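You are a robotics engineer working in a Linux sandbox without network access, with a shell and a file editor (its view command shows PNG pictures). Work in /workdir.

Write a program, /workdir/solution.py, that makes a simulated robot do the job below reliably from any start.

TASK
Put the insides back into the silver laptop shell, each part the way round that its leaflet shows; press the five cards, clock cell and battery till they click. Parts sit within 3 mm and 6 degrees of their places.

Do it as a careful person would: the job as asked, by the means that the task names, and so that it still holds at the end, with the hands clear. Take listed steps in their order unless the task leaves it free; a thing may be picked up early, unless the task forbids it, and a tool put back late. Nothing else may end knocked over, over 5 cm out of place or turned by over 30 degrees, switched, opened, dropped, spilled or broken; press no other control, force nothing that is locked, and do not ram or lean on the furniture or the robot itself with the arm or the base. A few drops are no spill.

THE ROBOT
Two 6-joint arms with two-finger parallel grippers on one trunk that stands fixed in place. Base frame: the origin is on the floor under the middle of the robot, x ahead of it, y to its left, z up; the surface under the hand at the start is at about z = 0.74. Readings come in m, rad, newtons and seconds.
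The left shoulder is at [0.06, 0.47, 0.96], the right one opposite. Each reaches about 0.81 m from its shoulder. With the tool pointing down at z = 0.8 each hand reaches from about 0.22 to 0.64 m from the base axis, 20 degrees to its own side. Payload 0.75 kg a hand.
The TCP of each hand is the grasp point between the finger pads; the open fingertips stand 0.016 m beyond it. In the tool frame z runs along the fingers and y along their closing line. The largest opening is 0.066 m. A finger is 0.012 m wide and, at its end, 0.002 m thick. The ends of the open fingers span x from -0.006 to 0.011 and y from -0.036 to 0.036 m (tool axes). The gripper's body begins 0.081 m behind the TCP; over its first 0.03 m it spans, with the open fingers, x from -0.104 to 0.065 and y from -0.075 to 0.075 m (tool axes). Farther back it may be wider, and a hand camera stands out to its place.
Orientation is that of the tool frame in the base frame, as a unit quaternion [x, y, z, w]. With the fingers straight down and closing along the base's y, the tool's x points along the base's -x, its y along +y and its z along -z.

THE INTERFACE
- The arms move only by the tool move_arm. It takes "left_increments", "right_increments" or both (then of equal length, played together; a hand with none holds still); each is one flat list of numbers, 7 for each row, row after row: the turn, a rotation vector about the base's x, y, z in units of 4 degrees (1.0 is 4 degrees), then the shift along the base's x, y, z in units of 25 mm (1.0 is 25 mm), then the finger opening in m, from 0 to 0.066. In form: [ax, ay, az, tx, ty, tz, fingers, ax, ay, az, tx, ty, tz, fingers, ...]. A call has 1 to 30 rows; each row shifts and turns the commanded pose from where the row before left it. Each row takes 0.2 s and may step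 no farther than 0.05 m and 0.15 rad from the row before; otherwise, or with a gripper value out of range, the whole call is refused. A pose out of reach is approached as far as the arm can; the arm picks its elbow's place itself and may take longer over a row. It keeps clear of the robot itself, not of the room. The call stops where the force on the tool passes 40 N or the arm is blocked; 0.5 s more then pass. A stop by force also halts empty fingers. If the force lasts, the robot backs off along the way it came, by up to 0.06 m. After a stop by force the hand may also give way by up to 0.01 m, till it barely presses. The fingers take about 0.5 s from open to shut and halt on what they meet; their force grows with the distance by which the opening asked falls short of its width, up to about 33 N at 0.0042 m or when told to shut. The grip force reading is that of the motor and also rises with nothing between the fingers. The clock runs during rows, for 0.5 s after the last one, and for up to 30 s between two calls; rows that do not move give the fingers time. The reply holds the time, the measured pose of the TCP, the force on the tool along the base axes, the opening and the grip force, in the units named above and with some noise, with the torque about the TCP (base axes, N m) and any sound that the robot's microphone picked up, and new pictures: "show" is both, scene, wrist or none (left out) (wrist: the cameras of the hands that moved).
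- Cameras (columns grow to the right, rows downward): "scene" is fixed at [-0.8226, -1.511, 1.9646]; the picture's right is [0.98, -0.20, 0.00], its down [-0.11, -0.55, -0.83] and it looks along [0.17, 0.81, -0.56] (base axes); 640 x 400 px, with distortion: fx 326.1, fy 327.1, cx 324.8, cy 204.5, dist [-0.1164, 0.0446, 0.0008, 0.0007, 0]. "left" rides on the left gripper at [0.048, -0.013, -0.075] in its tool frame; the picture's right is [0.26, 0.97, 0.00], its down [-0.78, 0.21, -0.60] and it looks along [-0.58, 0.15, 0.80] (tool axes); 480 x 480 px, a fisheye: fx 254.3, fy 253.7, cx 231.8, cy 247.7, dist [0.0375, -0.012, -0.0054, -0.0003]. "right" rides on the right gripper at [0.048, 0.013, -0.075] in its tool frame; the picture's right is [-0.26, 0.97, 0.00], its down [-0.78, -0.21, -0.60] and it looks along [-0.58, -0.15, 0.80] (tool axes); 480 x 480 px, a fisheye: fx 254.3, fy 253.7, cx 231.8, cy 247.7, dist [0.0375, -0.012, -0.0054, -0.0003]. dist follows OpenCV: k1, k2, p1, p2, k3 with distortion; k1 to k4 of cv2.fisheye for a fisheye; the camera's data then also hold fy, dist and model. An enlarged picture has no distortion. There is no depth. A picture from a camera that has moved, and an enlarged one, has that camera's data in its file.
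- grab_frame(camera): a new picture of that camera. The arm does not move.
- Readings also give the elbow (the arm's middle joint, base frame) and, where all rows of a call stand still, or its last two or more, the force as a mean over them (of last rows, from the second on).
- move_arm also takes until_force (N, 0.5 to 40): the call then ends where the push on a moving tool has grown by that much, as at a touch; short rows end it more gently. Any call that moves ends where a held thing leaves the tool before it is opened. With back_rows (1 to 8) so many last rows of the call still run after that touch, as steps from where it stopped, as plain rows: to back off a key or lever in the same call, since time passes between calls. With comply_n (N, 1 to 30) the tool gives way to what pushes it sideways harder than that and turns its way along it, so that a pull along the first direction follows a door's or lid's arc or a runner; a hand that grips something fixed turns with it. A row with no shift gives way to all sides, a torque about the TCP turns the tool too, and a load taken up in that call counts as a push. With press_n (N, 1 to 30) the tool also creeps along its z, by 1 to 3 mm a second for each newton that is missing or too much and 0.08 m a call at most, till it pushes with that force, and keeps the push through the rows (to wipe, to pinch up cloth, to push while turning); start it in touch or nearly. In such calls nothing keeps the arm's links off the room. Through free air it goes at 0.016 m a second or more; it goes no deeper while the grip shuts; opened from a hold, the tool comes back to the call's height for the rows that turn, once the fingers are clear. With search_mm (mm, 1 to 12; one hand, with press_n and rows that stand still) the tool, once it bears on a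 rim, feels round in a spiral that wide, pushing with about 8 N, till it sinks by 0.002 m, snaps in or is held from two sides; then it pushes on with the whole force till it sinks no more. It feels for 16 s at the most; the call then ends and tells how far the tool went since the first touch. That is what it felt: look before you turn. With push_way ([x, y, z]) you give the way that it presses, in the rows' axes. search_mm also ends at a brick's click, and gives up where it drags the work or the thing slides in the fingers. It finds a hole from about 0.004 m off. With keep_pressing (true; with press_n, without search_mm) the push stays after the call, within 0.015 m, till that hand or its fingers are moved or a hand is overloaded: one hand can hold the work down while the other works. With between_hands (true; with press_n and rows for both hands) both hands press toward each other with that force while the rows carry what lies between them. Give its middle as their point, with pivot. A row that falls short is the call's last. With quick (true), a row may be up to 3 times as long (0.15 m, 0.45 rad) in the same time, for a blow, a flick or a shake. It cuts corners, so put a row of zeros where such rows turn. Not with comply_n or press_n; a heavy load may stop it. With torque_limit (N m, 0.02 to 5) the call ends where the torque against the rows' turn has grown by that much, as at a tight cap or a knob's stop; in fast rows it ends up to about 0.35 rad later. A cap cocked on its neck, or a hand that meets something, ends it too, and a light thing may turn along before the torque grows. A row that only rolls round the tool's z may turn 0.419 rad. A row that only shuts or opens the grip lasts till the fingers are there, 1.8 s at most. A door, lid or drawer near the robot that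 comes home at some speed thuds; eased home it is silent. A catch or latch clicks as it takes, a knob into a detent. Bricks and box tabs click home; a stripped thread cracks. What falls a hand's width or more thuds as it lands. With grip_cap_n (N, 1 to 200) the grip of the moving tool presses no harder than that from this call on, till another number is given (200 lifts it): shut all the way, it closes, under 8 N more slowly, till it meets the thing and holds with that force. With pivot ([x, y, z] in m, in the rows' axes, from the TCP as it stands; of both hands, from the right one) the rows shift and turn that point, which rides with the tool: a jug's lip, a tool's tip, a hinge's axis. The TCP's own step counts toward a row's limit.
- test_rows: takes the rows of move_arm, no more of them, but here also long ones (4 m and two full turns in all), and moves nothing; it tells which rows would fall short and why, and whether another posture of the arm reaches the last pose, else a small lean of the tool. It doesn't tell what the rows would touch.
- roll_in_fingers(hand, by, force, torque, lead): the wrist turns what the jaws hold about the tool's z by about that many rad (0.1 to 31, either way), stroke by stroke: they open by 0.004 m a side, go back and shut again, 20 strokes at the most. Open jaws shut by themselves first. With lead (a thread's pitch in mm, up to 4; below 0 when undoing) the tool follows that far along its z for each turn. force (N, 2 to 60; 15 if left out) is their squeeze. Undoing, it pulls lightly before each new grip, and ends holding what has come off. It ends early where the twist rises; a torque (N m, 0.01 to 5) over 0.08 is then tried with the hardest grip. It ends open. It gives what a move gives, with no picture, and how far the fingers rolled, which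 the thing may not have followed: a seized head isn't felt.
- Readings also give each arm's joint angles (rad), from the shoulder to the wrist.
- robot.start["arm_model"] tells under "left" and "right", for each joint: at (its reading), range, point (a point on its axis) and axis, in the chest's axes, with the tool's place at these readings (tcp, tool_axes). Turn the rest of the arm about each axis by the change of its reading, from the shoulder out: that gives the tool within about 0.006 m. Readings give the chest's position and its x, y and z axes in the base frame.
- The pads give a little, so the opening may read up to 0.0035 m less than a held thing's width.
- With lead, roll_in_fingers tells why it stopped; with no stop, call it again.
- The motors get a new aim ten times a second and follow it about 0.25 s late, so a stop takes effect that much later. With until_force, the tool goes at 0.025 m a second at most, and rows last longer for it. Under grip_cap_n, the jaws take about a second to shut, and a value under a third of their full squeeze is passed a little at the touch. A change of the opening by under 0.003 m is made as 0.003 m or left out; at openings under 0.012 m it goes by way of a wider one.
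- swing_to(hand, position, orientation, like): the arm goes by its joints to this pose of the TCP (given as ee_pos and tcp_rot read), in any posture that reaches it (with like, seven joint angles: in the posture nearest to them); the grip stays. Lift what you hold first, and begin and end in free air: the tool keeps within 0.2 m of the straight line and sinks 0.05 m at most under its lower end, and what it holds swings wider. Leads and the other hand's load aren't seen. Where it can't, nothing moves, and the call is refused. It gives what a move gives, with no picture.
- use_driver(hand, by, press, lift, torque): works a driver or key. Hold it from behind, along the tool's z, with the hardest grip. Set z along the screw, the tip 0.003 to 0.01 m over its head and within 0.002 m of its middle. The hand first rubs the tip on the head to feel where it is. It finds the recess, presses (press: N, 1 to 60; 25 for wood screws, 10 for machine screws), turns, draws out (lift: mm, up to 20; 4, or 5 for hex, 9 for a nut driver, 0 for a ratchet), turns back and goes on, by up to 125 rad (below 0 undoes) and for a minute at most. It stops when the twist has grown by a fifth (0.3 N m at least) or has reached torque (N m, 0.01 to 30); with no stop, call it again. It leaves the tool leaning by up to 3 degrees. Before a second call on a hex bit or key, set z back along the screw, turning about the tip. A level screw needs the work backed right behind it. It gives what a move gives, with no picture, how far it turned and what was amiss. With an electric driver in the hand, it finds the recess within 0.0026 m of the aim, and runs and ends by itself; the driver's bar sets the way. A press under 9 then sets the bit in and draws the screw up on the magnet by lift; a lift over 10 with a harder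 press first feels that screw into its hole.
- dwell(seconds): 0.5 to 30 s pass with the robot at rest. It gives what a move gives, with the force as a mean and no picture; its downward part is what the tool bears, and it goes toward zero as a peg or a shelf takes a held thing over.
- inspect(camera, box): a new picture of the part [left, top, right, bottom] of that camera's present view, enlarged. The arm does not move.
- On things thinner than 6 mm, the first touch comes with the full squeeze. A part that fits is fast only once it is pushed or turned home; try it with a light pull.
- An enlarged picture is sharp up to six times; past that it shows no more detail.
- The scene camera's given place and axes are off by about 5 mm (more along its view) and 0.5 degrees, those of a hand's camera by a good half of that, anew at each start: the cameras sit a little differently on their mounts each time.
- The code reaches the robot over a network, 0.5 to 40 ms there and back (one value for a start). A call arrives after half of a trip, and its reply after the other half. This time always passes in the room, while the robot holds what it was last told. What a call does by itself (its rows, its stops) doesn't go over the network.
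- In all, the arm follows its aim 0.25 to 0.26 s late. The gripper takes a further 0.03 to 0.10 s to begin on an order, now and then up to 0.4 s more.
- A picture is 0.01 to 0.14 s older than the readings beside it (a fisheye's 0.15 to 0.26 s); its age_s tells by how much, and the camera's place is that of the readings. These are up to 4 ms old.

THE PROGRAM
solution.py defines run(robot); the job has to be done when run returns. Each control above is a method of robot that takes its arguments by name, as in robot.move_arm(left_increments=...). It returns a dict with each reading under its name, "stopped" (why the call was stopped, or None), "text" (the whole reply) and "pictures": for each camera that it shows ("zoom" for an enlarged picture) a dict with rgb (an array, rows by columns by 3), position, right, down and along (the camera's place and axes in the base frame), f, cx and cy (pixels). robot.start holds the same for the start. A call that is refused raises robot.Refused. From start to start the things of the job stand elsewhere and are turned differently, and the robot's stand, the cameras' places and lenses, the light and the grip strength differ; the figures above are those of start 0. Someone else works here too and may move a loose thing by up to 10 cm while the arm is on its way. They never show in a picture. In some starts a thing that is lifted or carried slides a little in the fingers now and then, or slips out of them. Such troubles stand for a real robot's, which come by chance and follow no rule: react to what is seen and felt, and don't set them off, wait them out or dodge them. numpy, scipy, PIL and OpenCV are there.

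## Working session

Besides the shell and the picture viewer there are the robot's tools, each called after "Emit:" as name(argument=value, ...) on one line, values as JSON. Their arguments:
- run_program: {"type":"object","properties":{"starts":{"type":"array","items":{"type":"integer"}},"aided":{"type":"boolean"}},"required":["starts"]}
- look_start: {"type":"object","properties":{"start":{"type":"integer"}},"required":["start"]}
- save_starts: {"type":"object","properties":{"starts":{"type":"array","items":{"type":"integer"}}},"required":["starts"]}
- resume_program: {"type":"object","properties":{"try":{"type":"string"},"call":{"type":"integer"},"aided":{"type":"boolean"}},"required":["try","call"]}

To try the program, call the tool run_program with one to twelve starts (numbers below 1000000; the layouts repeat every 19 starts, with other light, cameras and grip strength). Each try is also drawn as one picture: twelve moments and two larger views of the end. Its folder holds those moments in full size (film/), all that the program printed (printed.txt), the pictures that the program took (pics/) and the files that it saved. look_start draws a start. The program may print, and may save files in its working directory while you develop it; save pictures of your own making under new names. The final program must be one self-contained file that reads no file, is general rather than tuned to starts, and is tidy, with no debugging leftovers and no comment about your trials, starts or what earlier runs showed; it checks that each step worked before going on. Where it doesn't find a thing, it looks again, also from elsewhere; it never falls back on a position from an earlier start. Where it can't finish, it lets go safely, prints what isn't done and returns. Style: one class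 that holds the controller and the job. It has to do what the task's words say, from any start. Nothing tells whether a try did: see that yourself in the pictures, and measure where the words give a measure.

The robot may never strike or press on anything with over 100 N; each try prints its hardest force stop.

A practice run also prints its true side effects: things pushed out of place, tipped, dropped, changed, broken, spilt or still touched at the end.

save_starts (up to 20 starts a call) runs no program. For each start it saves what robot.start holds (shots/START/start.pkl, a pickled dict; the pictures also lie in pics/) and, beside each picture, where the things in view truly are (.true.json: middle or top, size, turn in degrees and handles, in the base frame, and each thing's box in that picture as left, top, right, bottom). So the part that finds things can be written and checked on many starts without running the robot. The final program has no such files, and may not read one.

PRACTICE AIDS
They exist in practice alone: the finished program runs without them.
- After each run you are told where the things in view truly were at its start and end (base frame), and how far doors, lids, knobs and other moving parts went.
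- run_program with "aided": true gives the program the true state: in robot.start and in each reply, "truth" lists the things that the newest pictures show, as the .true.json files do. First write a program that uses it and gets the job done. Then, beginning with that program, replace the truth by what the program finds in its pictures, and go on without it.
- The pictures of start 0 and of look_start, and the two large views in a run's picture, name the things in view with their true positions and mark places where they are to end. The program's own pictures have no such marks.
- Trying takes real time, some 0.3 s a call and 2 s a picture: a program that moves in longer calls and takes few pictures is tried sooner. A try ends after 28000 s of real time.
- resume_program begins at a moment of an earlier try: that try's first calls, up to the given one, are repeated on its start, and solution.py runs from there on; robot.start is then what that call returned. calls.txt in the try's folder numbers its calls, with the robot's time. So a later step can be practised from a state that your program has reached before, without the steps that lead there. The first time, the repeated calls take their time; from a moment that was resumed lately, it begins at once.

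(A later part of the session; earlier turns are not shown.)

```bash
cd /workdir; cat src/q_handle.py
```

```text
    # Taking parts and putting them down.

    def middle(self, part, place=None):
        return apply(part.pose if place is None else place, UP * part.solids[0].high)

    def span(self, part):
        return .03 + 2 * norm(corners(part.solids)[:, :2]).max()

    def examine(self, part, wish=None):
        """Takes a close look at a part where it is thought to be; gives the view if it is there."""
        views = self.masked([self.look(self.middle(part), self.span(part) + .12 * bool(part.lying), wish=wish)], part)
        if part.lying and self.recognise(part.lying.kind, part.lying.pose, views, .012, refit).quality > .7:
            self.flatten(part, part.lying.pose)
        if 'cell' in part.kind:
            (score, *centre, _), = circles(views[0], self.middle(part), .03, 1)
            if score < .65:
                return None
            part.pose = flat(*centre, part.pose[2, 3])
        found = self.recognise(part.kind, part.pose, views, .012 if part.kind in PLATES else .005, refit)
        if part.kind in FALLEN:
            there = found.quality > .6 and not face_up(views[0], self.recognise(FALLEN[part.kind], found.pose, views, .003))
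        else:
            doubted = 'fallen ' + part.kind in FALLEN and part.kind in self.dropped
            there = face_up(views[0], found) if doubted else found.quality > .55
        if there:
            self.reshape(part, found.kind)
            self.update(part, found.pose)
            return views[0]

    def reshape(self, part, kind):
        part.kind, part.solids = kind, SHAPES[kind]

    def update(self, thing, place):
        """Notes a new pose of a thing, and of the parts that it holds."""
        change = place @ inverse(thing.pose)
        for member in self.assembly(thing):
            member.pose = squared(change @ member.pose)

    def glimpses(self, part):
        """Ever wider sets of views to seek a part in, beginning with none at all."""
        if part.pose is not None:
            x, y = part.pose[:2, 3]
            yield []
            for size in (.22, .38) if part.kind in self.dropped and self.span(part) < .12 else (.38,):
                yield [self.overview(x, y, size)]
        yield self.sweep()

    def sight(self, part, views):
        return (not views or self.spot(part, views)) and self.examine(part)

    def salvage(self, part, views):
        """Seeks a part as lying on its back or side; if it does, takes one step toward righting it and says so."""
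        kind = part.kind
        try:
            self.reshape(part, 'fallen ' + kind)
            if not self.sight(part, views):
                return False
            self.fetch(part)
            return True
        finally:
            self.reshape(part, kind)

    def locate(self, part, turns=6):
        """Finds a part: where it was last seen, else round about there, else anywhere on the table. Rights it if need be."""
        if part.lying and (self.examine(part) or self.examine(part, (60, 10))):
            return
        if part.lying:
            self.flatten(part, part.lying.pose)
        for views in self.glimpses(part):
            if self.sight(part, views):
                return
            if turns and part.kind in self.dropped and 'fallen ' + part.kind in FALLEN and self.salvage(part, views):
                return self.locate(part, turns - 1)
        part.pose = None
        self.dropped.add(part.kind)
        raise RuntimeError('it was not found')

    def pair_off(self, part):
        """Of two like parts that are both loose, gives each the place that is its own or, if they are alike, the nearer one."""
        twins = [other for other in self.parts if other.kind == part.kind and not other.placed and other.pose is not None]
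        if len(twins) < 2:
            return
        if part.kind == 'hinge':
            swap = 0
            for wish in (0, 5), (70, 15), (-70, 15):
                for twin, sign in zip(twins, (1, -1)):
                    view = self.examine(twin, wish)
                    if view:
                        swap += sign * handedness(view, twin.pose)
                    else:
                        self.locate(twin)
                if abs(swap) > 4:
                    break
        else:
            first, second = ((twin.base.pose @ twin.home - twin.pose)[:2, 3] for twin in twins)
            apart = (twins[0].pose - twins[1].pose)[:2, 3]
            swap = -apart @ (first - second + apart) * (part.kind == 'speaker')
        if swap > 0:
            twins[0].pose, twins[1].pose = twins[1].pose, twins[0].pose

    def follow_shell(self, point):
        """Measures the shell near a point; where it has moved far, finds it anew."""
        try:
            self.register(self.shell, self.look(point, .24))
        except RuntimeError:
            before = self.shell.pose
            view = self.look(before[:3, 3], .46)
            for _, x, y, yaw in search('shell', survey(view, view.point, .36, .003), 3):
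                self.update(self.shell, flat(x, y, 0, wrap(2 * (yaw - yaw_of(before))) / 2) @ pose(UP * self.table, before[:3, :3]))
                with suppress(RuntimeError):
                    self.register(self.shell, view)
                    return
            self.update(self.shell, before)

    def register(self, base, view, without=None):
        """Measures the shell or the board, with all that it holds, afresh in a view; gives its pose as it appears there."""
        members, before = self.assembly(base, without), base.pose
        focus = before @ pose(apply(inverse(before), view.point) * (1, 1, 0))
        solids = [solid for member in members for solid in moved(member.solids, inverse(focus) @ member.pose)
                  if solid.outline.min(0).max() < view.size and solid.outline.max(0).min() > -view.size]
        for error in (2 * MM, 8 * MM):
            found = fit(solids, focus, self.masked([view], *members), [error, error, .0015, .006, .006, 6 * error], 2 * error)
            if found.count > 25 and found.quality > (.4 if found.count > 150 and error < 3 * MM else .5):
                break
        else:
            raise RuntimeError('the %s is not where it was' % base.kind)
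        change = inverse(focus) @ found.pose
        self.update(self.shell, focus @ flat(*change[:2, 3], 0, yaw_of(change)) @ inverse(focus) @ self.shell.pose)
        return found.pose @ inverse(focus) @ before

    def pinch(self, hand, part):
        self.play(hand, [], opening=0, wait=1, grip_cap_n=HANDLING[part.kind].squeeze)
        return self.reading[hand + '_finger_gap']

    def measure_hold(self, hand, again=False):
        """Looks how the held part lies in the fingers. Once that is known, it can only have slid between the pads."""
        hold, tip, error = self.held[hand], self.tip(hand), .002 if again else .003
        guess, solids, trust = tip @ hold.place, hold.part.solids, np.ones(6)
        view = self.snapshot(hand, self.middle(hold.part, guess), self.span(hold.part))
        if hold.part.kind == 'hinge':
            view, solids, trust[2:] = hide(view, [apply(guess, corners([solid])) for solid in solids[3:]]), solids[:3], .3
        doubt, closing = doubts(hold.part.kind, error, error, .08, .08), np.square(hold.place[1, :3])
        if again:
            doubt = doubt * np.sqrt(np.abs(np.r_[1 - closing, closing])) + .3 * MM * np.repeat([1, 2 / self.span(hold.part)], 3)
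        found = refit(solids, guess, [view], doubt * trust, 2 * error)
        score = 1.2 * found.quality * found.count
        for tilt in (0, .1, -.1, .2, -.2) if found.quality < .7 else ():
            slid = fit(solids, tip @ pose(UP * 2 * MM, turn([0, tilt, 0])) @ hold.place, [view], doubt, 2 * error)
            if slid.quality > .55 and slid.quality * slid.count > score:
                found, score = slid, slid.quality * slid.count
        change = difference(found.pose, guess)
        if found.quality > (.33 if norm(change[:3]) < 2.5 * MM and norm(change[3:]) < 5 * DEG else .45):
            hold.place, hold.seen = inverse(tip) @ found.pose, True
        elif not hold.part.lying:
            raise RuntimeError('it is not in the fingers as it should be')

    def pick(self, part, leg):
        hand = leg.hand
        gaps = np.minimum(leg.width + MM * np.array([14, 10, 7, 5, 3.5]), WIDEST)
        rooms = clearance(apply(part.pose @ leg.tip, np.array([gripper(gap) for gap in gaps])) + UP * 2 * MM, self.things(part), 1.5 * MM)
        opening = max(gaps[rooms.argmax()], .012)
        depth = min(corners(part.solids)[:, 2].max() - leg.tip[2, 3], .014)
        self.travel(hand, shifted(part.pose @ leg.tip, UP * (depth + .014)), opening=opening, wait=3)
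        view = self.snapshot(hand, self.middle(part), self.span(part))
        found = refit(part.solids, part.pose, self.masked([view], part), doubts(part.kind, .003, .002, .02, .04))
        if found.quality > (.35 if part.lying else .5):
            self.update(part, found.pose)
        elif not leg.rough:
            raise RuntimeError('it has moved')
        goal = part.pose @ leg.tip
        touch = self.hover(hand, shifted(goal, UP * max(depth + .003, .006)))
        stop = -2.5 * MM * min(2, part.misses + (part.kind in (*CARDS, *FALLEN) and part.pose[2, 3] < self.table + PEDESTAL - 3 * MM))
        height = self.lower(hand, goal, stop, depth if opening < leg.width + .006 else -2 * MM, touch)
        if not stop - MM < height < 2.5 * MM:
            self.hop(hand, goal, 3 * MM)
            self.lower(hand, goal, stop, -2 * MM, touch)
        gap = self.pinch(hand, part)
        least = min(pinch[3] for pinch in PINCHES[part.kind]) * MM if leg.rough else leg.width
        if not max(.002, least - .008) < gap < leg.width + .005:
            part.misses += 1
            self.release(hand, opening)
            raise RuntimeError('the fingers missed it')
        part.misses = 0
        place = inverse(self.tip(hand)) @ part.pose
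        place[1, 3] = inverse(leg.tip)[1, 3]
        self.held[hand], part.placed = SimpleNamespace(part=part, place=place, width=min(leg.width, gap + .0035), seen=False), False

    def lose(self, hand):
        hold, self.held[hand] = self.held[hand], None
        place = self.tip(hand) @ hold.place
        hold.part.pose = flat(*place[:2, 3], self.surface(place[:3, 3], hold.part), yaw_of(place))
        self.dropped.add(hold.part.kind)
        raise RuntimeError('it slipped out of the fingers')

    def release(self, hand, opening=None):
        """Opens the fingers a little and draws them up."""
        hold, self.held[hand] = self.held[hand], None
        if hold:
            hold.part.pose = self.tip(hand) @ hold.place
        self.play(hand, [], opening=opening or max(hold.width + .0035, .012), wait=2, grip_cap_n=200)
        tip = self.tip(hand)
        self.move(hand, shifted(tip, UP * .006), pace=.002)
        self.move(hand, self.raised(hand, self.tip(hand), tip[2, 3] + .03), pace=.01)

    def put_down(self, hand, place):
        hold, height = self.held[hand], .016
        part = hold.part
        self.travel(hand, shifted(place @ inverse(hold.place), UP * .026), wait=3)
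        with suppress(RuntimeError):
            if hold.seen:
                self.measure_hold(hand, again=True)
                height = .005
        self.lower(hand, place, -.01, 0, self.hover(hand, shifted(place @ inverse(hold.place), UP * height)))
        self.release(hand)
        if part.lying:
            part.pose = flat(*part.pose[:2, 3], place[2, 3], yaw_of(part.pose))

    def tip_over(self, hand):
        """Turns the held part on toward its proper side and lets go of it as low as the hand can get over free mat."""
        hold, start = self.held[hand], self.tip(hand)
        turned = pose(rotation=tool_axes(0, (76 if 'jack' in hold.part.kind else 112) * DEG - np.arcsin(start[2, 0])))
        turned[2, 3] = max(.013 - apply(turned, BODY)[:, 2].min(), .003 - self.bulk(hand, turned)[:, 2].min())
        places = self.free_places(hold.part)
        places = places[places[:, 2, 3] < self.table + .002]
        tips = places @ turned
        costs = (self.strain(hand, flat(0, 0, .01) @ tips, True) + 5 * norm((tips - start)[:, :3, 3])
                 - 150 * clearance(places[:, None, :3, 3] - UP * .1, self.things(), self.span(hold.part) / 2 + .02))
        best = next((index for index in np.argsort(costs)[:np.isfinite(costs).sum()]
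                     if clearance(self.bulk(hand, tips[index:index + 1]), self.things())[0] > .008), None)
        if best is None:
            raise RuntimeError('there is no room to turn it over')
        self.travel(hand, shifted(tips[best], UP * .008))
        self.move(hand, tips[best], pace=.002, wait=2)
        self.release(hand, hold.width + .014)
        hold.part.pose = flat(*hold.part.pose[:2, 3], self.table, yaw_of(places[best]))

    def dab(self, hand, goal, height, touch):
        """As long as the held part rests on a rim, sets it down again on a widening spiral; gives the height reached."""
        hold, top = self.held[hand], height
        handling, overhang = HANDLING[hold.part.kind], -apply(inverse(hold.place), gripper(hold.width))[:, 2].min()
        depth = handling.rim - handling.drop
        for count in range(1, 13):
            if height < max(handling.drop + .35 * depth, overhang + .9 * MM) or height < top - .7 * depth:
                break
            spot = nudged(goal, .3 * MM * np.sqrt(count) * np.array([np.cos(2.4 * count), np.sin(2.4 * count), 0, 0, 0, 0]))
            self.hop(hand, spot, 3.5 * MM)
            top, height = max(top, height), self.lower(hand, spot, -.004, height, touch)
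        return height

    def rub(self, hand, goal):
        """Rubs a long part round on its rim, more firmly with each round, so that one end after the other drops in."""
        ring = np.array([turn(UP * angle)[0] for angle in np.arange(20) * np.pi / 10] + [np.zeros(3)] * 3)
        for force in (.7, 1.4, 2.1, 2.8):
            miss, _ = self.steering(hand, goal)
            if miss[2] > -2.5 * MM:
                break
            tip = shifted(self.tip(hand), (*miss[:2], 0))
            path = [self.solve(hand, shifted(tip, 1.5 * MM * ray)) for ray in ring]
            self.play(hand, path, push=force * np.cross(ring, UP) - 2 * UP, free=False)

    def insert(self, hand, home):
        """Brings the held part over its place, lines the two up by sight and feels it in."""
        hold = self.held[hand]
        part, handling = hold.part, HANDLING[hold.part.kind]
        target, part.clicks = part.base.pose @ home, self.clicks
        self.travel(hand, shifted(target @ inverse(hold.place), UP * .026), wait=3)
        self.measure_hold(hand, again=True)
        view = self.snapshot(hand, target[:3, 3], max(self.span(part) + .04, .13))
        view = hide(view, [apply(self.tip(hand) @ hold.place, corners([solid])) for solid in part.solids])
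        goal = self.register(part.base, view) @ home
        touch = self.hover(hand, shifted(goal @ inverse(hold.place), UP * (handling.rim + 4.5 * MM)))
        height = self.lower(hand, goal, -.004, handling.rim, touch)
        if part.kind == 'battery':
            self.rub(hand, goal)
        elif self.dab(hand, goal, height, touch) > .8 * handling.rim and part.kind == 'hinge':
            raise RuntimeError('it does not go on to its pins')
        if part.lying:
            self.lay_down(hand)
        else:
            self.release(hand)

    def inspect(self, part):
        """Looks at a part and at what it sits on; tells whether it is in its place.
        A small part that will not click takes two views to show its height and tilt."""
        views, miss = [], inverse(part.base.pose @ part.home) @ part.pose
        play = 2 if part.kind == 'battery' else 1.25 if part.placed else 1
        seats = [flat(0, 0, 0, yaw * DEG) for yaw in EQUAL_TURNS.get(part.kind, [0])]
        seat = min(seats, key=lambda seat: abs(yaw_of(inverse(seat) @ miss)))
        for wish in None, (90, 20):
            view = self.look(self.middle(part), self.span(part) + .03, wish=wish)
            local = self.register(part.base, view, part)
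            views += self.masked([view], part)
            views[-1].camera = inverse(local @ part.home) @ view.camera
            fits = [method(part.solids, guess, views, doubts(part.kind, .003, .003, .08, .08), .005)
                    for method, guess in ((fit, seat), (refit, miss))]
            found = max(fits, key=lambda found: found.quality * found.count)
            miss = found.pose if found.quality > .5 else miss
            askew = abs(yaw_of(inverse(seat) @ miss)) * (part.kind != 'cell')
            height = (apply(miss, corners(part.solids)) - corners(part.solids))[:, 2].max()
            part.placed = (found.quality > .6 and norm(miss[:2, 3]) < 2.2 * MM * play and askew < 4 * DEG * play
                           and (height < 3.2 * MM * play or part.kind == 'battery'))
            if part.placed and part.kind in (*CLICKING, *PLATES, 'board') or found.quality > .75 and norm(miss[:2, 3]) > 4 * MM:
                break
        self.update(part, part.base.pose @ part.home @ (flat(*miss[:2, 3], 0, yaw_of(miss)) if part.placed else miss))
        return part.placed

    def loose(self, without):
        return [part for part in self.parts if part is not without and not part.placed and part.pose is not None]

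    def put_aside(self, part, point):
        self.locate(part)
        if part.kind not in PINCHES:
            raise RuntimeError('the %s is in its way' % part.kind)
        self.fetch(part, point)

    def make_room(self, part):
        """Puts aside the loose part that lies nearest to one that is hemmed in."""
        point = part.pose[:3, 3]
        others = [other for other in self.loose(part) if other.kind in PINCHES and norm(other.pose[:3, 3] - point) < ROOM]
        if not others:
            raise RuntimeError('there is no way to bring it to its place')
        self.put_aside(min(others, key=lambda other: norm(other.pose[:3, 3] - point)), point)

    def clear_place(self, part):
        """Puts aside the loose parts that lie where one belongs."""
        own = part.lying or part
        home = part.base.pose @ own.home
        for other in self.loose(part):
            if clearance(apply(home, footprint(own.solids))[None] - UP * .02, [other])[0] < -2 * MM:
                self.put_aside(other, home[:3, 3])

    def fetch(self, part, away=None):
        """One leg of a part's way. A grip with which that does not work out is shunned from then on."""
        leg = self.plan(part, away)
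        if not leg:
            if away is not None:
                raise RuntimeError('the %s is in its way' % part.kind)
            return self.make_room(part)
        part.shunned.append(leg.tip)
        self.pick(part, leg)
        if self.deliver(part, leg, away):
            part.shunned.pop()

    def deliver(self, part, leg, away):
        """Puts the held part in its place or, failing that, somewhere better; tells whether it got there."""
        hand, hold = leg.hand, self.held[leg.hand]
        if leg.towed:
            self.move(hand, *flat(0, 0, .004) @ self.tow_path(part, leg.relay) @ inverse(hold.place), pace=.008)
            self.release(hand)
            return True
        self.move(hand, shifted(self.tip(hand), UP * .02), pace=.005)
        if part.kind in FALLEN and leg.relay is None:
            self.tip_over(hand)
            return True
        if not leg.rough and part.kind not in FALLEN:
            self.measure_hold(hand)
            options = ways(part.kind, [shifted(inverse(hold.place), UP * .9 * MM)], [hold.width], [0])
            leg = self.route(part, options, np.where(np.array(HANDS) == hand, 0, np.inf)[:, None], away)
        if np.isfinite(leg.cost) and leg.relay is None:
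            self.insert(hand, leg.home)
            return self.inspect(part)
        self.put_down(hand, part.pose if leg.relay is None else leg.relay)
        return leg.relay is not None

    def press(self, part):
        """Presses a part down with the shut fingers, harder and harder, until it clicks."""
        options = [part.pose @ pose(UP * corners(part.solids)[:, 2].max(), tool_axes(heading * DEG, lean * DEG))
                   for heading in range(0, 360, 30) for lean in range(-18, 49, 6)]
        tips = np.array([shifted(tip, UP * abs(tip[2, 0]) * 5 * MM) for tip in options])
        free = clearance(apply(tips, gripper(0)), self.things(part)) > 2 * MM
        costs = np.array([self.strain(hand, tips) + 4 * tips[:, 2, 0] ** 2 + np.where(free, 0, np.inf) for hand in HANDS])
        if not np.isfinite(costs).any():
            raise RuntimeError('it cannot be reached to press it')
        hand, tip = HANDS[costs.argmin() // len(tips)], tips[costs.argmin() % len(tips)]
        self.travel(hand, shifted(tip, UP * .02), opening=0, grip_cap_n=10)
        self.hover(hand, shifted(tip, UP * .003))
        for force in (8, 13, 19, 25, 30):
            stopped = self.send(hand, [self.aim[hand]] * 8, dict(press_n=force, push_way=[0, 0, -1]))
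            part.clicked = self.clicks > part.clicks
            if stopped or part.clicked:
                break
        self.move(hand, shifted(self.tip(hand), UP * .02), pace=.005)
        if not part.clicked:
            raise RuntimeError('it did not click')
```

```bash
cd /workdir; cat src/r_plates.py; cat dev/dbg.py
```

```text
    # The caddy and the drive.

    def easiest(self, part, paths, costs, gap, margin):
        """Out of some paths for the fingertips, the easiest that an arm can follow without touching other things."""
        totals = []
        for hand in HANDS:
            smooth = np.abs(np.diff(self.solve(hand, paths), axis=1)).max((1, 2)) < 1.2
            totals.append(np.where(smooth, self.strain(hand, paths).mean(1) + costs, np.inf))
        for index in np.argsort(totals, axis=None)[:np.isfinite(totals).sum()]:
            hand, choice = divmod(index, len(paths))
            if clearance(apply(paths[choice], gripper(gap)), self.things(part), margin).min() >= margin:
                return SimpleNamespace(hand=HANDS[hand], choice=choice, path=paths[choice], cost=totals[hand][choice], gap=gap)

    def floor_plan(self, part):
        """A function that tells how far points x + i y lie from other things, and one that tells how far from the mat's edge."""
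        step, maps = .002, np.zeros((2, 900, 900), np.uint8)
        for thing in self.things(part):
            for solid in thing.solids:
                cv2.fillConvexPoly(maps[0], np.int32(np.rint((apply(thing.pose, level(solid, 0))[:, :2] + (0, .9)) / step)), 1)
        cv2.fillConvexPoly(maps[1], np.int32((self.mat + (0, .9)) / step), 1)
        maps = [cv2.distanceTransform(mask, cv2.DIST_L2, 5) * step for mask in (1 - maps[0], maps[1])]
        return [lambda points, image=image: image[tuple(np.clip(np.rint(np.array([points.imag + .9, points.real]) / step), 0, 899).astype(int))]
                for image in maps]

    def berths(self, part):
        """Poses along the shell's rim where a plate can be tipped up, each with the easiest way to do that."""
        (length, _, _), (paths, costs), found = PLATES[part.kind], levers(part.kind, 15), []
        paths = np.concatenate([flat(-.006, 0, 0) @ paths[:, :1], paths], 1)
        for side, (out, along) in enumerate([(.185, .1225), (.1225, .185)] * 2):
            for across in np.arange(.004 - along, along - .004, .012):
                place, grip = (self.shell.pose @ flat(0, 0, 0, side * np.pi / 2) @ flat(-out - length / 2, y, 0)
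                               for y in (across, np.clip(across, .028 - along, along - .028)))
                tries = sum(norm((place - tried)[:3, 3]) < .04 for kind, tried in self.tried_berths if kind == part.kind)
                if tries < 3 and clearance(apply(place, footprint(part.solids))[None], self.things(part, *self.assembly(self.shell)))[0] > .004:
                    way = self.easiest(part, grip @ paths, costs, WIDEST, 1.5 * MM)
                    if way:
                        way.place, way.grip, way.cost = place, grip, way.cost + 4 * max(0, abs(across) + .06 - along) / .06
                        found.append(way)
        return found

    def pushing(self, part, side, places, heights):
        """The easiest way, if any, to push a plate toward a side, through poses that are turned to that side."""
        length, _, gap = halves(part.kind, side)
        rears = np.array([places[0] @ flat(-.005, 0, 0), *places]) @ flat(-length, 0, 0)
        for shut in (False, True)[:1 + (norm(rears[-1, :3, 3] - rears[0, :3, 3]) < .09)]:
            tips, costs = pushers(part.kind, heights, shut)
            way = self.easiest(part, rears @ tips[:, None], costs, 0 if shut else gap, .6 * MM)
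            if way:
                way.places = places
                return way

    def next_push(self, part, berths):
        """The first of the fewest steady pushes that take a plate to a berth, from a search over places scattered on the mat."""
        room, inland = self.floor_plan(part)
        outline = np.concatenate([np.linspace(a, b, 8, endpoint=False) for a, b in pairwise(
            np.array([(1, 1), (-1, 1), (-1, -1), (1, -1), (1, 1)]) * PLATES[part.kind][:2] / 2 @ (1, 1j))])
        known = np.array([(complex(*place[:2, 3]), yaw_of(place)) for place in (part.pose, *(berth.place for berth in berths))])
        random = np.random.default_rng(0).random((3, 90000))
        nodes = np.c_[.15 + .55 * random[0] + 1.4j * (random[1] - .5), 2 * np.pi * random[2]]
        edge = .3 * PLATES[part.kind][0]
        nodes = nodes[inland(nodes[:, 0]) > edge]
        for point in outline:
            nodes = nodes[room(nodes[:, 0] + np.exp(1j * nodes[:, 1]) * point) > .007]
        detour = np.abs(nodes[:, 0] - known[0, 0]) + np.abs(nodes[:, :1] - known[1:, 0]).min(1)
        nodes = np.vstack([known, nodes[np.argsort(detour * random[0, :len(nodes)] ** .3)[:2000]]])
        ends = np.array([berth.cost / 3 for berth in berths])
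        remaining = np.r_[0, ends, 1 + (3 * np.abs(nodes[len(known):, :1] - known[1:, 0]) + ends).min(1)]
        brink = 100 * np.maximum(0, STAND + .03 + .5 * PLATES[part.kind][0] - nodes[:, 0].real)

        tips = np.concatenate([pushers(part.kind, (4.5,), shut)[0] for shut in (False, True)])
        places = level_poses(nodes[:, 0], np.exp(1j * nodes[:, 1]), self.table)[:, None]
        able = np.array([np.hstack([self.allowed(hand, places @ flat(0, 0, 0, side * np.pi / 2) @ flat(-halves(part.kind, side)[0], 0, 0) @ tips)
                                    for hand in HANDS]) for side in range(4)])
        queue, firsts, waiting = [(0, 0, 0, 0)], [None] * len(nodes), np.ones(len(nodes), bool)
        while queue:
            _, cost, here, before = heappop(queue)
            if not waiting[here]:
                continue
            way, angle = twist(nodes[before], nodes[here])
            side, across, _ = thrust(part.kind, way, angle)
            positions, headings = glide(nodes[before], way, angle, np.linspace(0, 1, int(abs(way) / .012) + 2))
            push = here and self.pushing(part, side, level_poses(positions, headings * 1j ** side, self.table) @ flat(0, across, 0), (4.5, 7))
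            if push is None:
                continue
            firsts[here], waiting[here] = firsts[before] or push, False
            if 0 < here < len(known):
                return firsts[here]
            way, angle = twist(nodes[here], nodes)
            side, across, slip = thrust(part.kind, way, angle)
            totals = cost + 1 + 3 * np.abs(way) + .5 * slip ** 2 + brink
            near = np.flatnonzero((slip < 1) & (np.abs(way) < .2) & waiting)
            near = near[(able[side[near], here] & able[side[near], near]).any(1)]
            positions, headings = glide(nodes[here], way[near], angle[near], np.linspace(0, 1, 11))
            rooms = room(positions[..., None] + headings[..., None] * outline).min(2)
            free = ((rooms >= np.minimum(np.linspace(rooms[:, 0], rooms[:, -1], 11).T - .002, .005)).all(1) & (rooms[:, 1:-2] > 0).all(1)
                    & (inland(positions) >= np.minimum(inland(positions[:, :1]), .9 * edge)).all(1))
            for index in near[free]:
                heappush(queue, (totals[index] + remaining[index], totals[index], index, here))

    def shove(self, part, way):
        hand, first, places = way.hand, way.path[0], way.places
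        self.travel(hand, shifted(first, UP * .025), opening=way.gap, grip_cap_n=200)
        touch = self.hover(hand, shifted(first, UP * .012))
        if self.lower(hand, first, 0, -1, touch) > 3 * MM:
            self.withdraw(hand)
            raise RuntimeError('the fingers met something beside it')
        self.move(hand, *way.path[1:], pace=.007, push=.7 * places[len(places) // 2, :3, 0], free=False)
        reached = places[norm(way.path[1:, :3, 3] - self.tip(hand)[:3, 3]).argmin()]
        self.withdraw(hand, -.004 * reached[:3, 0])
        self.update(part, reached @ inverse(places[0]) @ part.pose)

    def withdraw(self, hand, back=(0, 0, 0)):
        tip = shifted(self.tip(hand), back)
        self.move(hand, shifted(tip, UP * .004), self.raised(hand, tip, tip[2, 3] + .03), pace=.006)

    def stand_up(self, part, berth):
        """Presses a plate against the shell with one finger's pad, harder with each try, and tips it up on to its foot.
        The foot wedges the shell aside by about half the plate's thickness."""
        hand, ahead, (length, _, thickness) = berth.hand, berth.place[:3, 0], PLATES[part.kind]
        vigour = min(1.4, 1 + .2 * sum(kind == part.kind for kind, _ in self.tried_berths))
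        self.tried_berths.append((part.kind, berth.place))
        path = berth.grip @ levers(part.kind, 2)[0][berth.choice]
        offset = (part.pose - berth.place)[:3, 3] * (1, 1, 0)
        path = flat(*(offset - ahead * (offset @ ahead))) @ path
        first = shifted(path[0], ahead * (offset @ ahead - .006))
        self.travel(hand, shifted(first, UP * .025), opening=WIDEST, grip_cap_n=200)
        self.lower(hand, first, 0, -1, self.hover(hand, shifted(first, UP * .012)))
        self.move(hand, path[0], pace=.003, push=2 * ahead, free=False, wait=2)
        miss = (self.tip(hand) - path[0])[:3, 3]
        if abs(miss @ ahead) > .007:
            self.withdraw(hand, -.004 * ahead)
            raise RuntimeError('it does not lie against the shell')
        angles = np.radians(np.arange(2, 91, 2))[:, None]
        along, onward = ahead * np.cos(angles) - UP * np.sin(angles), ahead * np.sin(angles) + UP * np.cos(angles)
        push = along * np.interp(angles, np.radians([0, 60, 80, 90]), [3.5, 6, 5, 2]) + onward * np.cos(angles)
        rim = self.surface(apply(berth.place, (length / 2 + MM, 0, 0)), part) - self.table
        overhang = np.maximum(0, thickness * np.sin(angles) - rim * np.abs(np.tan(angles)))
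        yielding = vigour * thickness * np.interp(angles, np.radians([50, 90]), [0, .55])
        shifts = miss * (1, 1, 0) + ahead * (overhang + yielding)
        self.play(hand, [self.solve(hand, shifted(*step)) for step in zip(path[1:], shifts)], push=vigour * push, free=False, wait=2)
        self.move(hand, shifted(self.tip(hand), UP * .012), pace=.002)
        self.withdraw(hand)
        kind, lying = part.kind, flat(*offset) @ berth.place
        part.lying = SimpleNamespace(kind=kind, solids=part.solids, home=part.home, pose=lying)
        self.reshape(part, 'upright ' + kind)
        part.home = part.home @ flat(-SHORT[kind], 0, 0) @ tipped(kind, SLANT) @ upright(kind)
        part.pose = shifted(lying, -ahead * (offset @ ahead + thickness)) @ tipped(kind, np.pi / 2) @ upright(kind)
        before = self.shell.pose
        self.follow_shell(part.pose[:3, 3] + .1 * ahead)
        part.pose = self.shell.pose @ inverse(before) @ part.pose

    def flatten(self, part, place):
        vars(part).update(vars(part.lying), pose=place, lying=None)

    def lay_down(self, hand):
        """With a plate's foot on the ground, lets its other end down on the lower finger and draws that out from under it."""
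        hold, tip, gap = self.held[hand], self.tip(hand), .05
        part, kind = hold.part, hold.part.lying.kind
        place = tip @ hold.place @ inverse(upright(kind)) @ inverse(tipped(kind, SLANT))
        place = flat(*place[:2, 3], self.table + .004, yaw_of(place)) @ flat(min(SHORT[kind], .006), 0, 0)
        paths, costs = [], []
        for side, lean, last in product(SIDES, (0, 15, -15, 30), np.arange(2, 22, 1.5)):
            axes = turn([0, SLANT - np.pi / 2, 0]) @ tool_axes(side * np.pi / 2, lean * DEG)
            under = turn([0, SLANT, 0]) @ (.013, 0, gap / 2)
            way = [pose(apply(tipped(kind, angle), (-PLATES[kind][0] / 2, 0, 0)) + under, axes) for angle in np.radians(np.linspace(26, last, 5))]
            paths.append(place @ np.array(way + [shifted(way[-1], (-out, 0, 0)) for out in (.008, .016, .024)]))
            costs.append(last / 3 + 4 * norm(turn_vector(paths[-1][0, :3, :3] @ tip[:3, :3].T)))
        costs = np.where(np.isfinite(self.strain(hand, np.array(paths)).sum(1)), costs, np.inf)
        room = [cost if np.isinf(cost) else cost + 5e3 * (.0015 - clearance(apply(path, gripper(gap)), self.things(), .0015).min())
                for cost, path in zip(costs, paths)]
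        self.held[hand] = None
        self.flatten(part, place)
        self.play(hand, [], opening=gap, wait=3, grip_cap_n=200)
        self.move(hand, *paths[np.argmin(room)], pace=.004)
        self.withdraw(hand)

    def nudge(self, part):
        """Pushes a plate that lies on or near its place toward it, from the side where it stands out most."""
        home, best = part.base.pose @ part.home, []
        if abs(yaw_of(inverse(home) @ part.pose)) > 30 * DEG:
            raise RuntimeError('it lies across the shell')
        for side in range(4):
            frame, (length, width, _) = flat(0, 0, 0, side * np.pi / 2), halves(part.kind, side)
            rear = apply(inverse(home @ frame) @ part.pose @ frame, [(-length, -width, 0), (-length, width, 0)])
            out, across, height = -length - rear[:, 0].min(), rear[:, 1].mean(), max(0, rear[:, 2].mean())
            best.append((min(out, .003) + height / 2, side, home @ frame @ [flat(x, across, height) for x in np.linspace(-out, .002, 5)]))
        way = self.pushing(part, *max(best)[1:], (3, 4, 5, 6, 7, 8))
        if not way:
            raise RuntimeError('the fingers have no room to push it home')
        self.shove(part, way)

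    def coax(self, part):
        """One step for a plate that lies flat."""
        if np.all(np.abs(apply(inverse(self.shell.pose), part.pose[:3, 3])[:2]) < (.185, .1225)):
            if part.misses > 2:
                raise RuntimeError('it is stuck short of its place')
            before = inverse(self.shell.pose) @ part.pose
            self.nudge(part)
            self.inspect(part)
            part.misses = part.misses + 1 if norm((inverse(self.shell.pose) @ part.pose - before)[:3, 3]) < MM else 0
            return
        berths = self.berths(part)
        way = None
        for berth in berths:
            miss = inverse(berth.place) @ part.pose
            if miss[0, 3] > -.015 and abs(miss[1, 3]) < .007 and abs(yaw_of(miss)) < 6 * DEG:
                return self.stand_up(part, berth)
            if miss[0, 3] > -.035 and abs(miss[1, 3]) < .007 and abs(yaw_of(miss)) < 20 * DEG:
                way = self.pushing(part, 0, np.array([part.pose, *self.tow_path(part, berth.place)]), (4.5, 7))
        way = way or berths and self.next_push(part, berths)
        return self.shove(part, way) if way else self.make_room(part)

import pickle,time,os,sys,traceback
np.set_printoptions(precision=1,suppress=True,linewidth=220)
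LOG=open('log.txt','w');VIEWS=[];NC=[0];VERB=[0];LOC=[0];LIMIT=[1800,700];LAST=[0];REC=[0]
def log(*a): print(NC[0],*a,file=LOG,flush=True)
def pack(v):
    d=dict(vars(v));d.pop('plan',0);d['image']=(np.clip(np.exp(v.image[...,:3])-14+.5,0,255).astype(np.uint8),v.image[...,3]>.5);return d
class Spy:
    def __init__(s,r): s.r=r;s.start=r.start;s.Refused=r.Refused;s.truth=[]
    def __getattr__(s,k):
        def f(**kw):
            if NC[0]>LIMIT[0] or time.process_time()>LIMIT[1]: print('WATCHDOG');raise KeyboardInterrupt
            NC[0]+=1;o=getattr(s.r,k)(**kw);s.truth=o.get('truth') or s.truth
            if o.get('stopped'): log('   STOPPED',o['stopped'])
            for l in o['text'].split('\n'):
                if l.strip() and not l.startswith(('clock','left_','right_','chest ','left joints','right joints','stopped','stops so')) and k not in('inspect','grab_frame'): log('   TEXT',l[:300])
            return o
        return f
def d6(d): return '[%.1f %.1f %.1f | %.1f %.1f %.1f]'%(*d[:3]*1e3,*d[3:]/DEG)
_fit=fit;QUIET=[0]
def fit(solids,guess,views,doubt,error=4*MM):
    f=LAST[0]=_fit(solids,guess,views,doubt,error)
    if not QUIET[0]:
        k=([k for k,s in SHAPES.items() if len(s)==len(solids) and s[0].high==solids[0].high and np.allclose(np.ptp(s[0].outline,axis=0),np.ptp(solids[0].outline,axis=0))]+['?'])[0]
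        log('     fit',k,'q%.2f n%d'%(f.quality,f.count),d6(difference(inverse(guess)@f.pose,np.eye(4))),'z%.1f'%(f.pose[2,3]*1e3-740))
        pickle.dump((NC[0],k,[pack(v) for v in views],solids,guess,f.pose,doubt,error),open('fit%04d_%d.pkl'%(NC[0],len(VIEWS)),'wb'));VIEWS.append(0)
    return f
_marking=marking
def marking(view,solid,place):
    m=_marking(view,solid,place);log('   marking %.2f'%m,solid.colour);pickle.dump((NC[0],'mark',[pack(view)],[solid],place,place,0,0),open('mark%04d.pkl'%NC[0],'wb'));return m
def trace(a,name,show=None,quiet=False):
    f=getattr(a,name)
    def g(*x,**k):
        log(' >',name,*[getattr(v,'kind',v) for v in x if isinstance(v,str) or hasattr(v,'kind')]) if not show else 0
        QUIET[0]+=quiet
        try: r=f(*x,**k)
        except RuntimeError as e: log('  SETBACK in',name,e);raise
        finally: QUIET[0]-=quiet
        if show and show(r,*x): log('  ',name,show(r,*x))
        return r
    setattr(a,name,g)
def save(a,tag):
    pickle.dump(({k:v for k,v in vars(a).items() if k not in('robot','reading','troubles') and not callable(v)},NC[0]),open('state%04d.pkl'%NC[0],'wb'));log('STATE',tag,'t=%.0f cpu=%.0f'%(a.reading['clock'],time.process_time()))
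def begin(robot,state=None):
    spy=Spy(robot)
    if state:
        d,n=pickle.load(open('/workdir/runs/'+state,'rb'));NC[0]=n
        a=LaptopAssembler(SimpleNamespace(Refused=robot.Refused,start=pickle.load(open('/workdir/shots/0/start.pkl','rb'))));vars(a).update(d);a.robot=spy;a.reading=robot.start
    else: a=LaptopAssembler(spy)
    for p in a.parts: p.solids=SHAPES[p.kind]
    for n in('calibrate','sweep','spot'): trace(a,n,quiet=True)
    for n in('pick','insert','put_down','stand_up','lay_down','nudge','review','follow_shell','tip_over'): trace(a,n)
    ch=a.chart
    a.chart=lambda V:(pickle.dump(([pack(v) for v in V],NC[0],a.shell.pose,spy.truth),open('V%04d.pkl'%NC[0],'wb')),ch(V))
    lo=a.locate
    def locate(p,*x):
        save(a,p.kind);QUIET[0]+=p.kind not in('hinge','upright caddy','upright drive')
        try: lo(p,*x)
        except RuntimeError as e: log('  SETBACK in locate',e);raise
        finally: QUIET[0]=0
        log('  at',d6(difference(p.pose,flat(0,0,.74))),*[(t['centre'],t['yaw'],t['tilt']) for t in spy.truth if p.kind.split()[-1] in t['name']])
    a.locate=locate
    trace(a,'shove',lambda r,p,w:'%s %.1f to %s'%(w.hand,norm((w.places[-1]-w.places[0])[:3,3])*1e3,d6(difference(p.pose,flat(0,0,.74)))))
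    trace(a,'make_room')
    trace(a,'examine',lambda r,p,*x:'%s %s q%.2f %s %s'%(p.kind,bool(r),REC[0].quality,d6(difference(REC[0].pose,flat(0,0,.74))),[(t['centre'],t['yaw'],t['tilt']) for t in spy.truth if p.kind.split()[-1] in t['name']]) if not r or a.dropped&{p.kind.split()[-1]} else '')
    trace(a,'recognise',lambda r,*x:REC.__setitem__(0,r) or '')
    lg=a.let_go
    a.let_go=lambda:(log('LETGO',traceback.format_exc().strip().split('\n')[-1][:200]),lg())
    trace(a,'route',lambda r,p,*x:'%s c%.1f %s w%.0f tip%s lean%.0f %s'%(p.kind,r.cost,r.hand,r.width*1e3,r.tip[:3,3]*1e3,np.degrees(np.arcsin(r.tip[2,0])),'' if r.relay is None else 'RELAY %s %s'%(d6(difference(r.relay,flat(0,0,.74))),'TOW' if r.towed else 'ROUGH' if r.rough else '')))
    trace(a,'pinch',lambda r,h,p:'gap %.1f F %.1f'%(r*1e3,a.reading[h+'_finger_force']))
    trace(a,'lower',lambda r,h,g,*x:'h %.1f miss %s bear %.1f/%.1f'%(r*1e3,a.steering(h,g)[0]*1e3,a.bearing(h),x[-1]))
    st=a.steering;last=[0]
    def steering(h,g):
        r=st(h,g)
        if VERB[0] and last[0]!=NC[0]: last[0]=NC[0];log('       .',r[0]*1e3,'%.1f'%a.bearing(h))
        return r
    a.steering=steering
    trace(a,'hop',lambda r,h,g,*x:'miss %s'%(a.steering(h,g)[0]*1e3))
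    trace(a,'press',lambda r,p:'%s %s'%(p.kind,p.clicked))
    trace(a,'inspect',lambda r,p:'%s %s %s'%(p.kind,r,d6(difference(LAST[0].pose,np.eye(4)))+d6(difference(inverse(p.base.pose@p.home)@p.pose,np.eye(4)))))
    trace(a,'register',lambda r,*x:LOC.__setitem__(0,r) or '')
    return a
```

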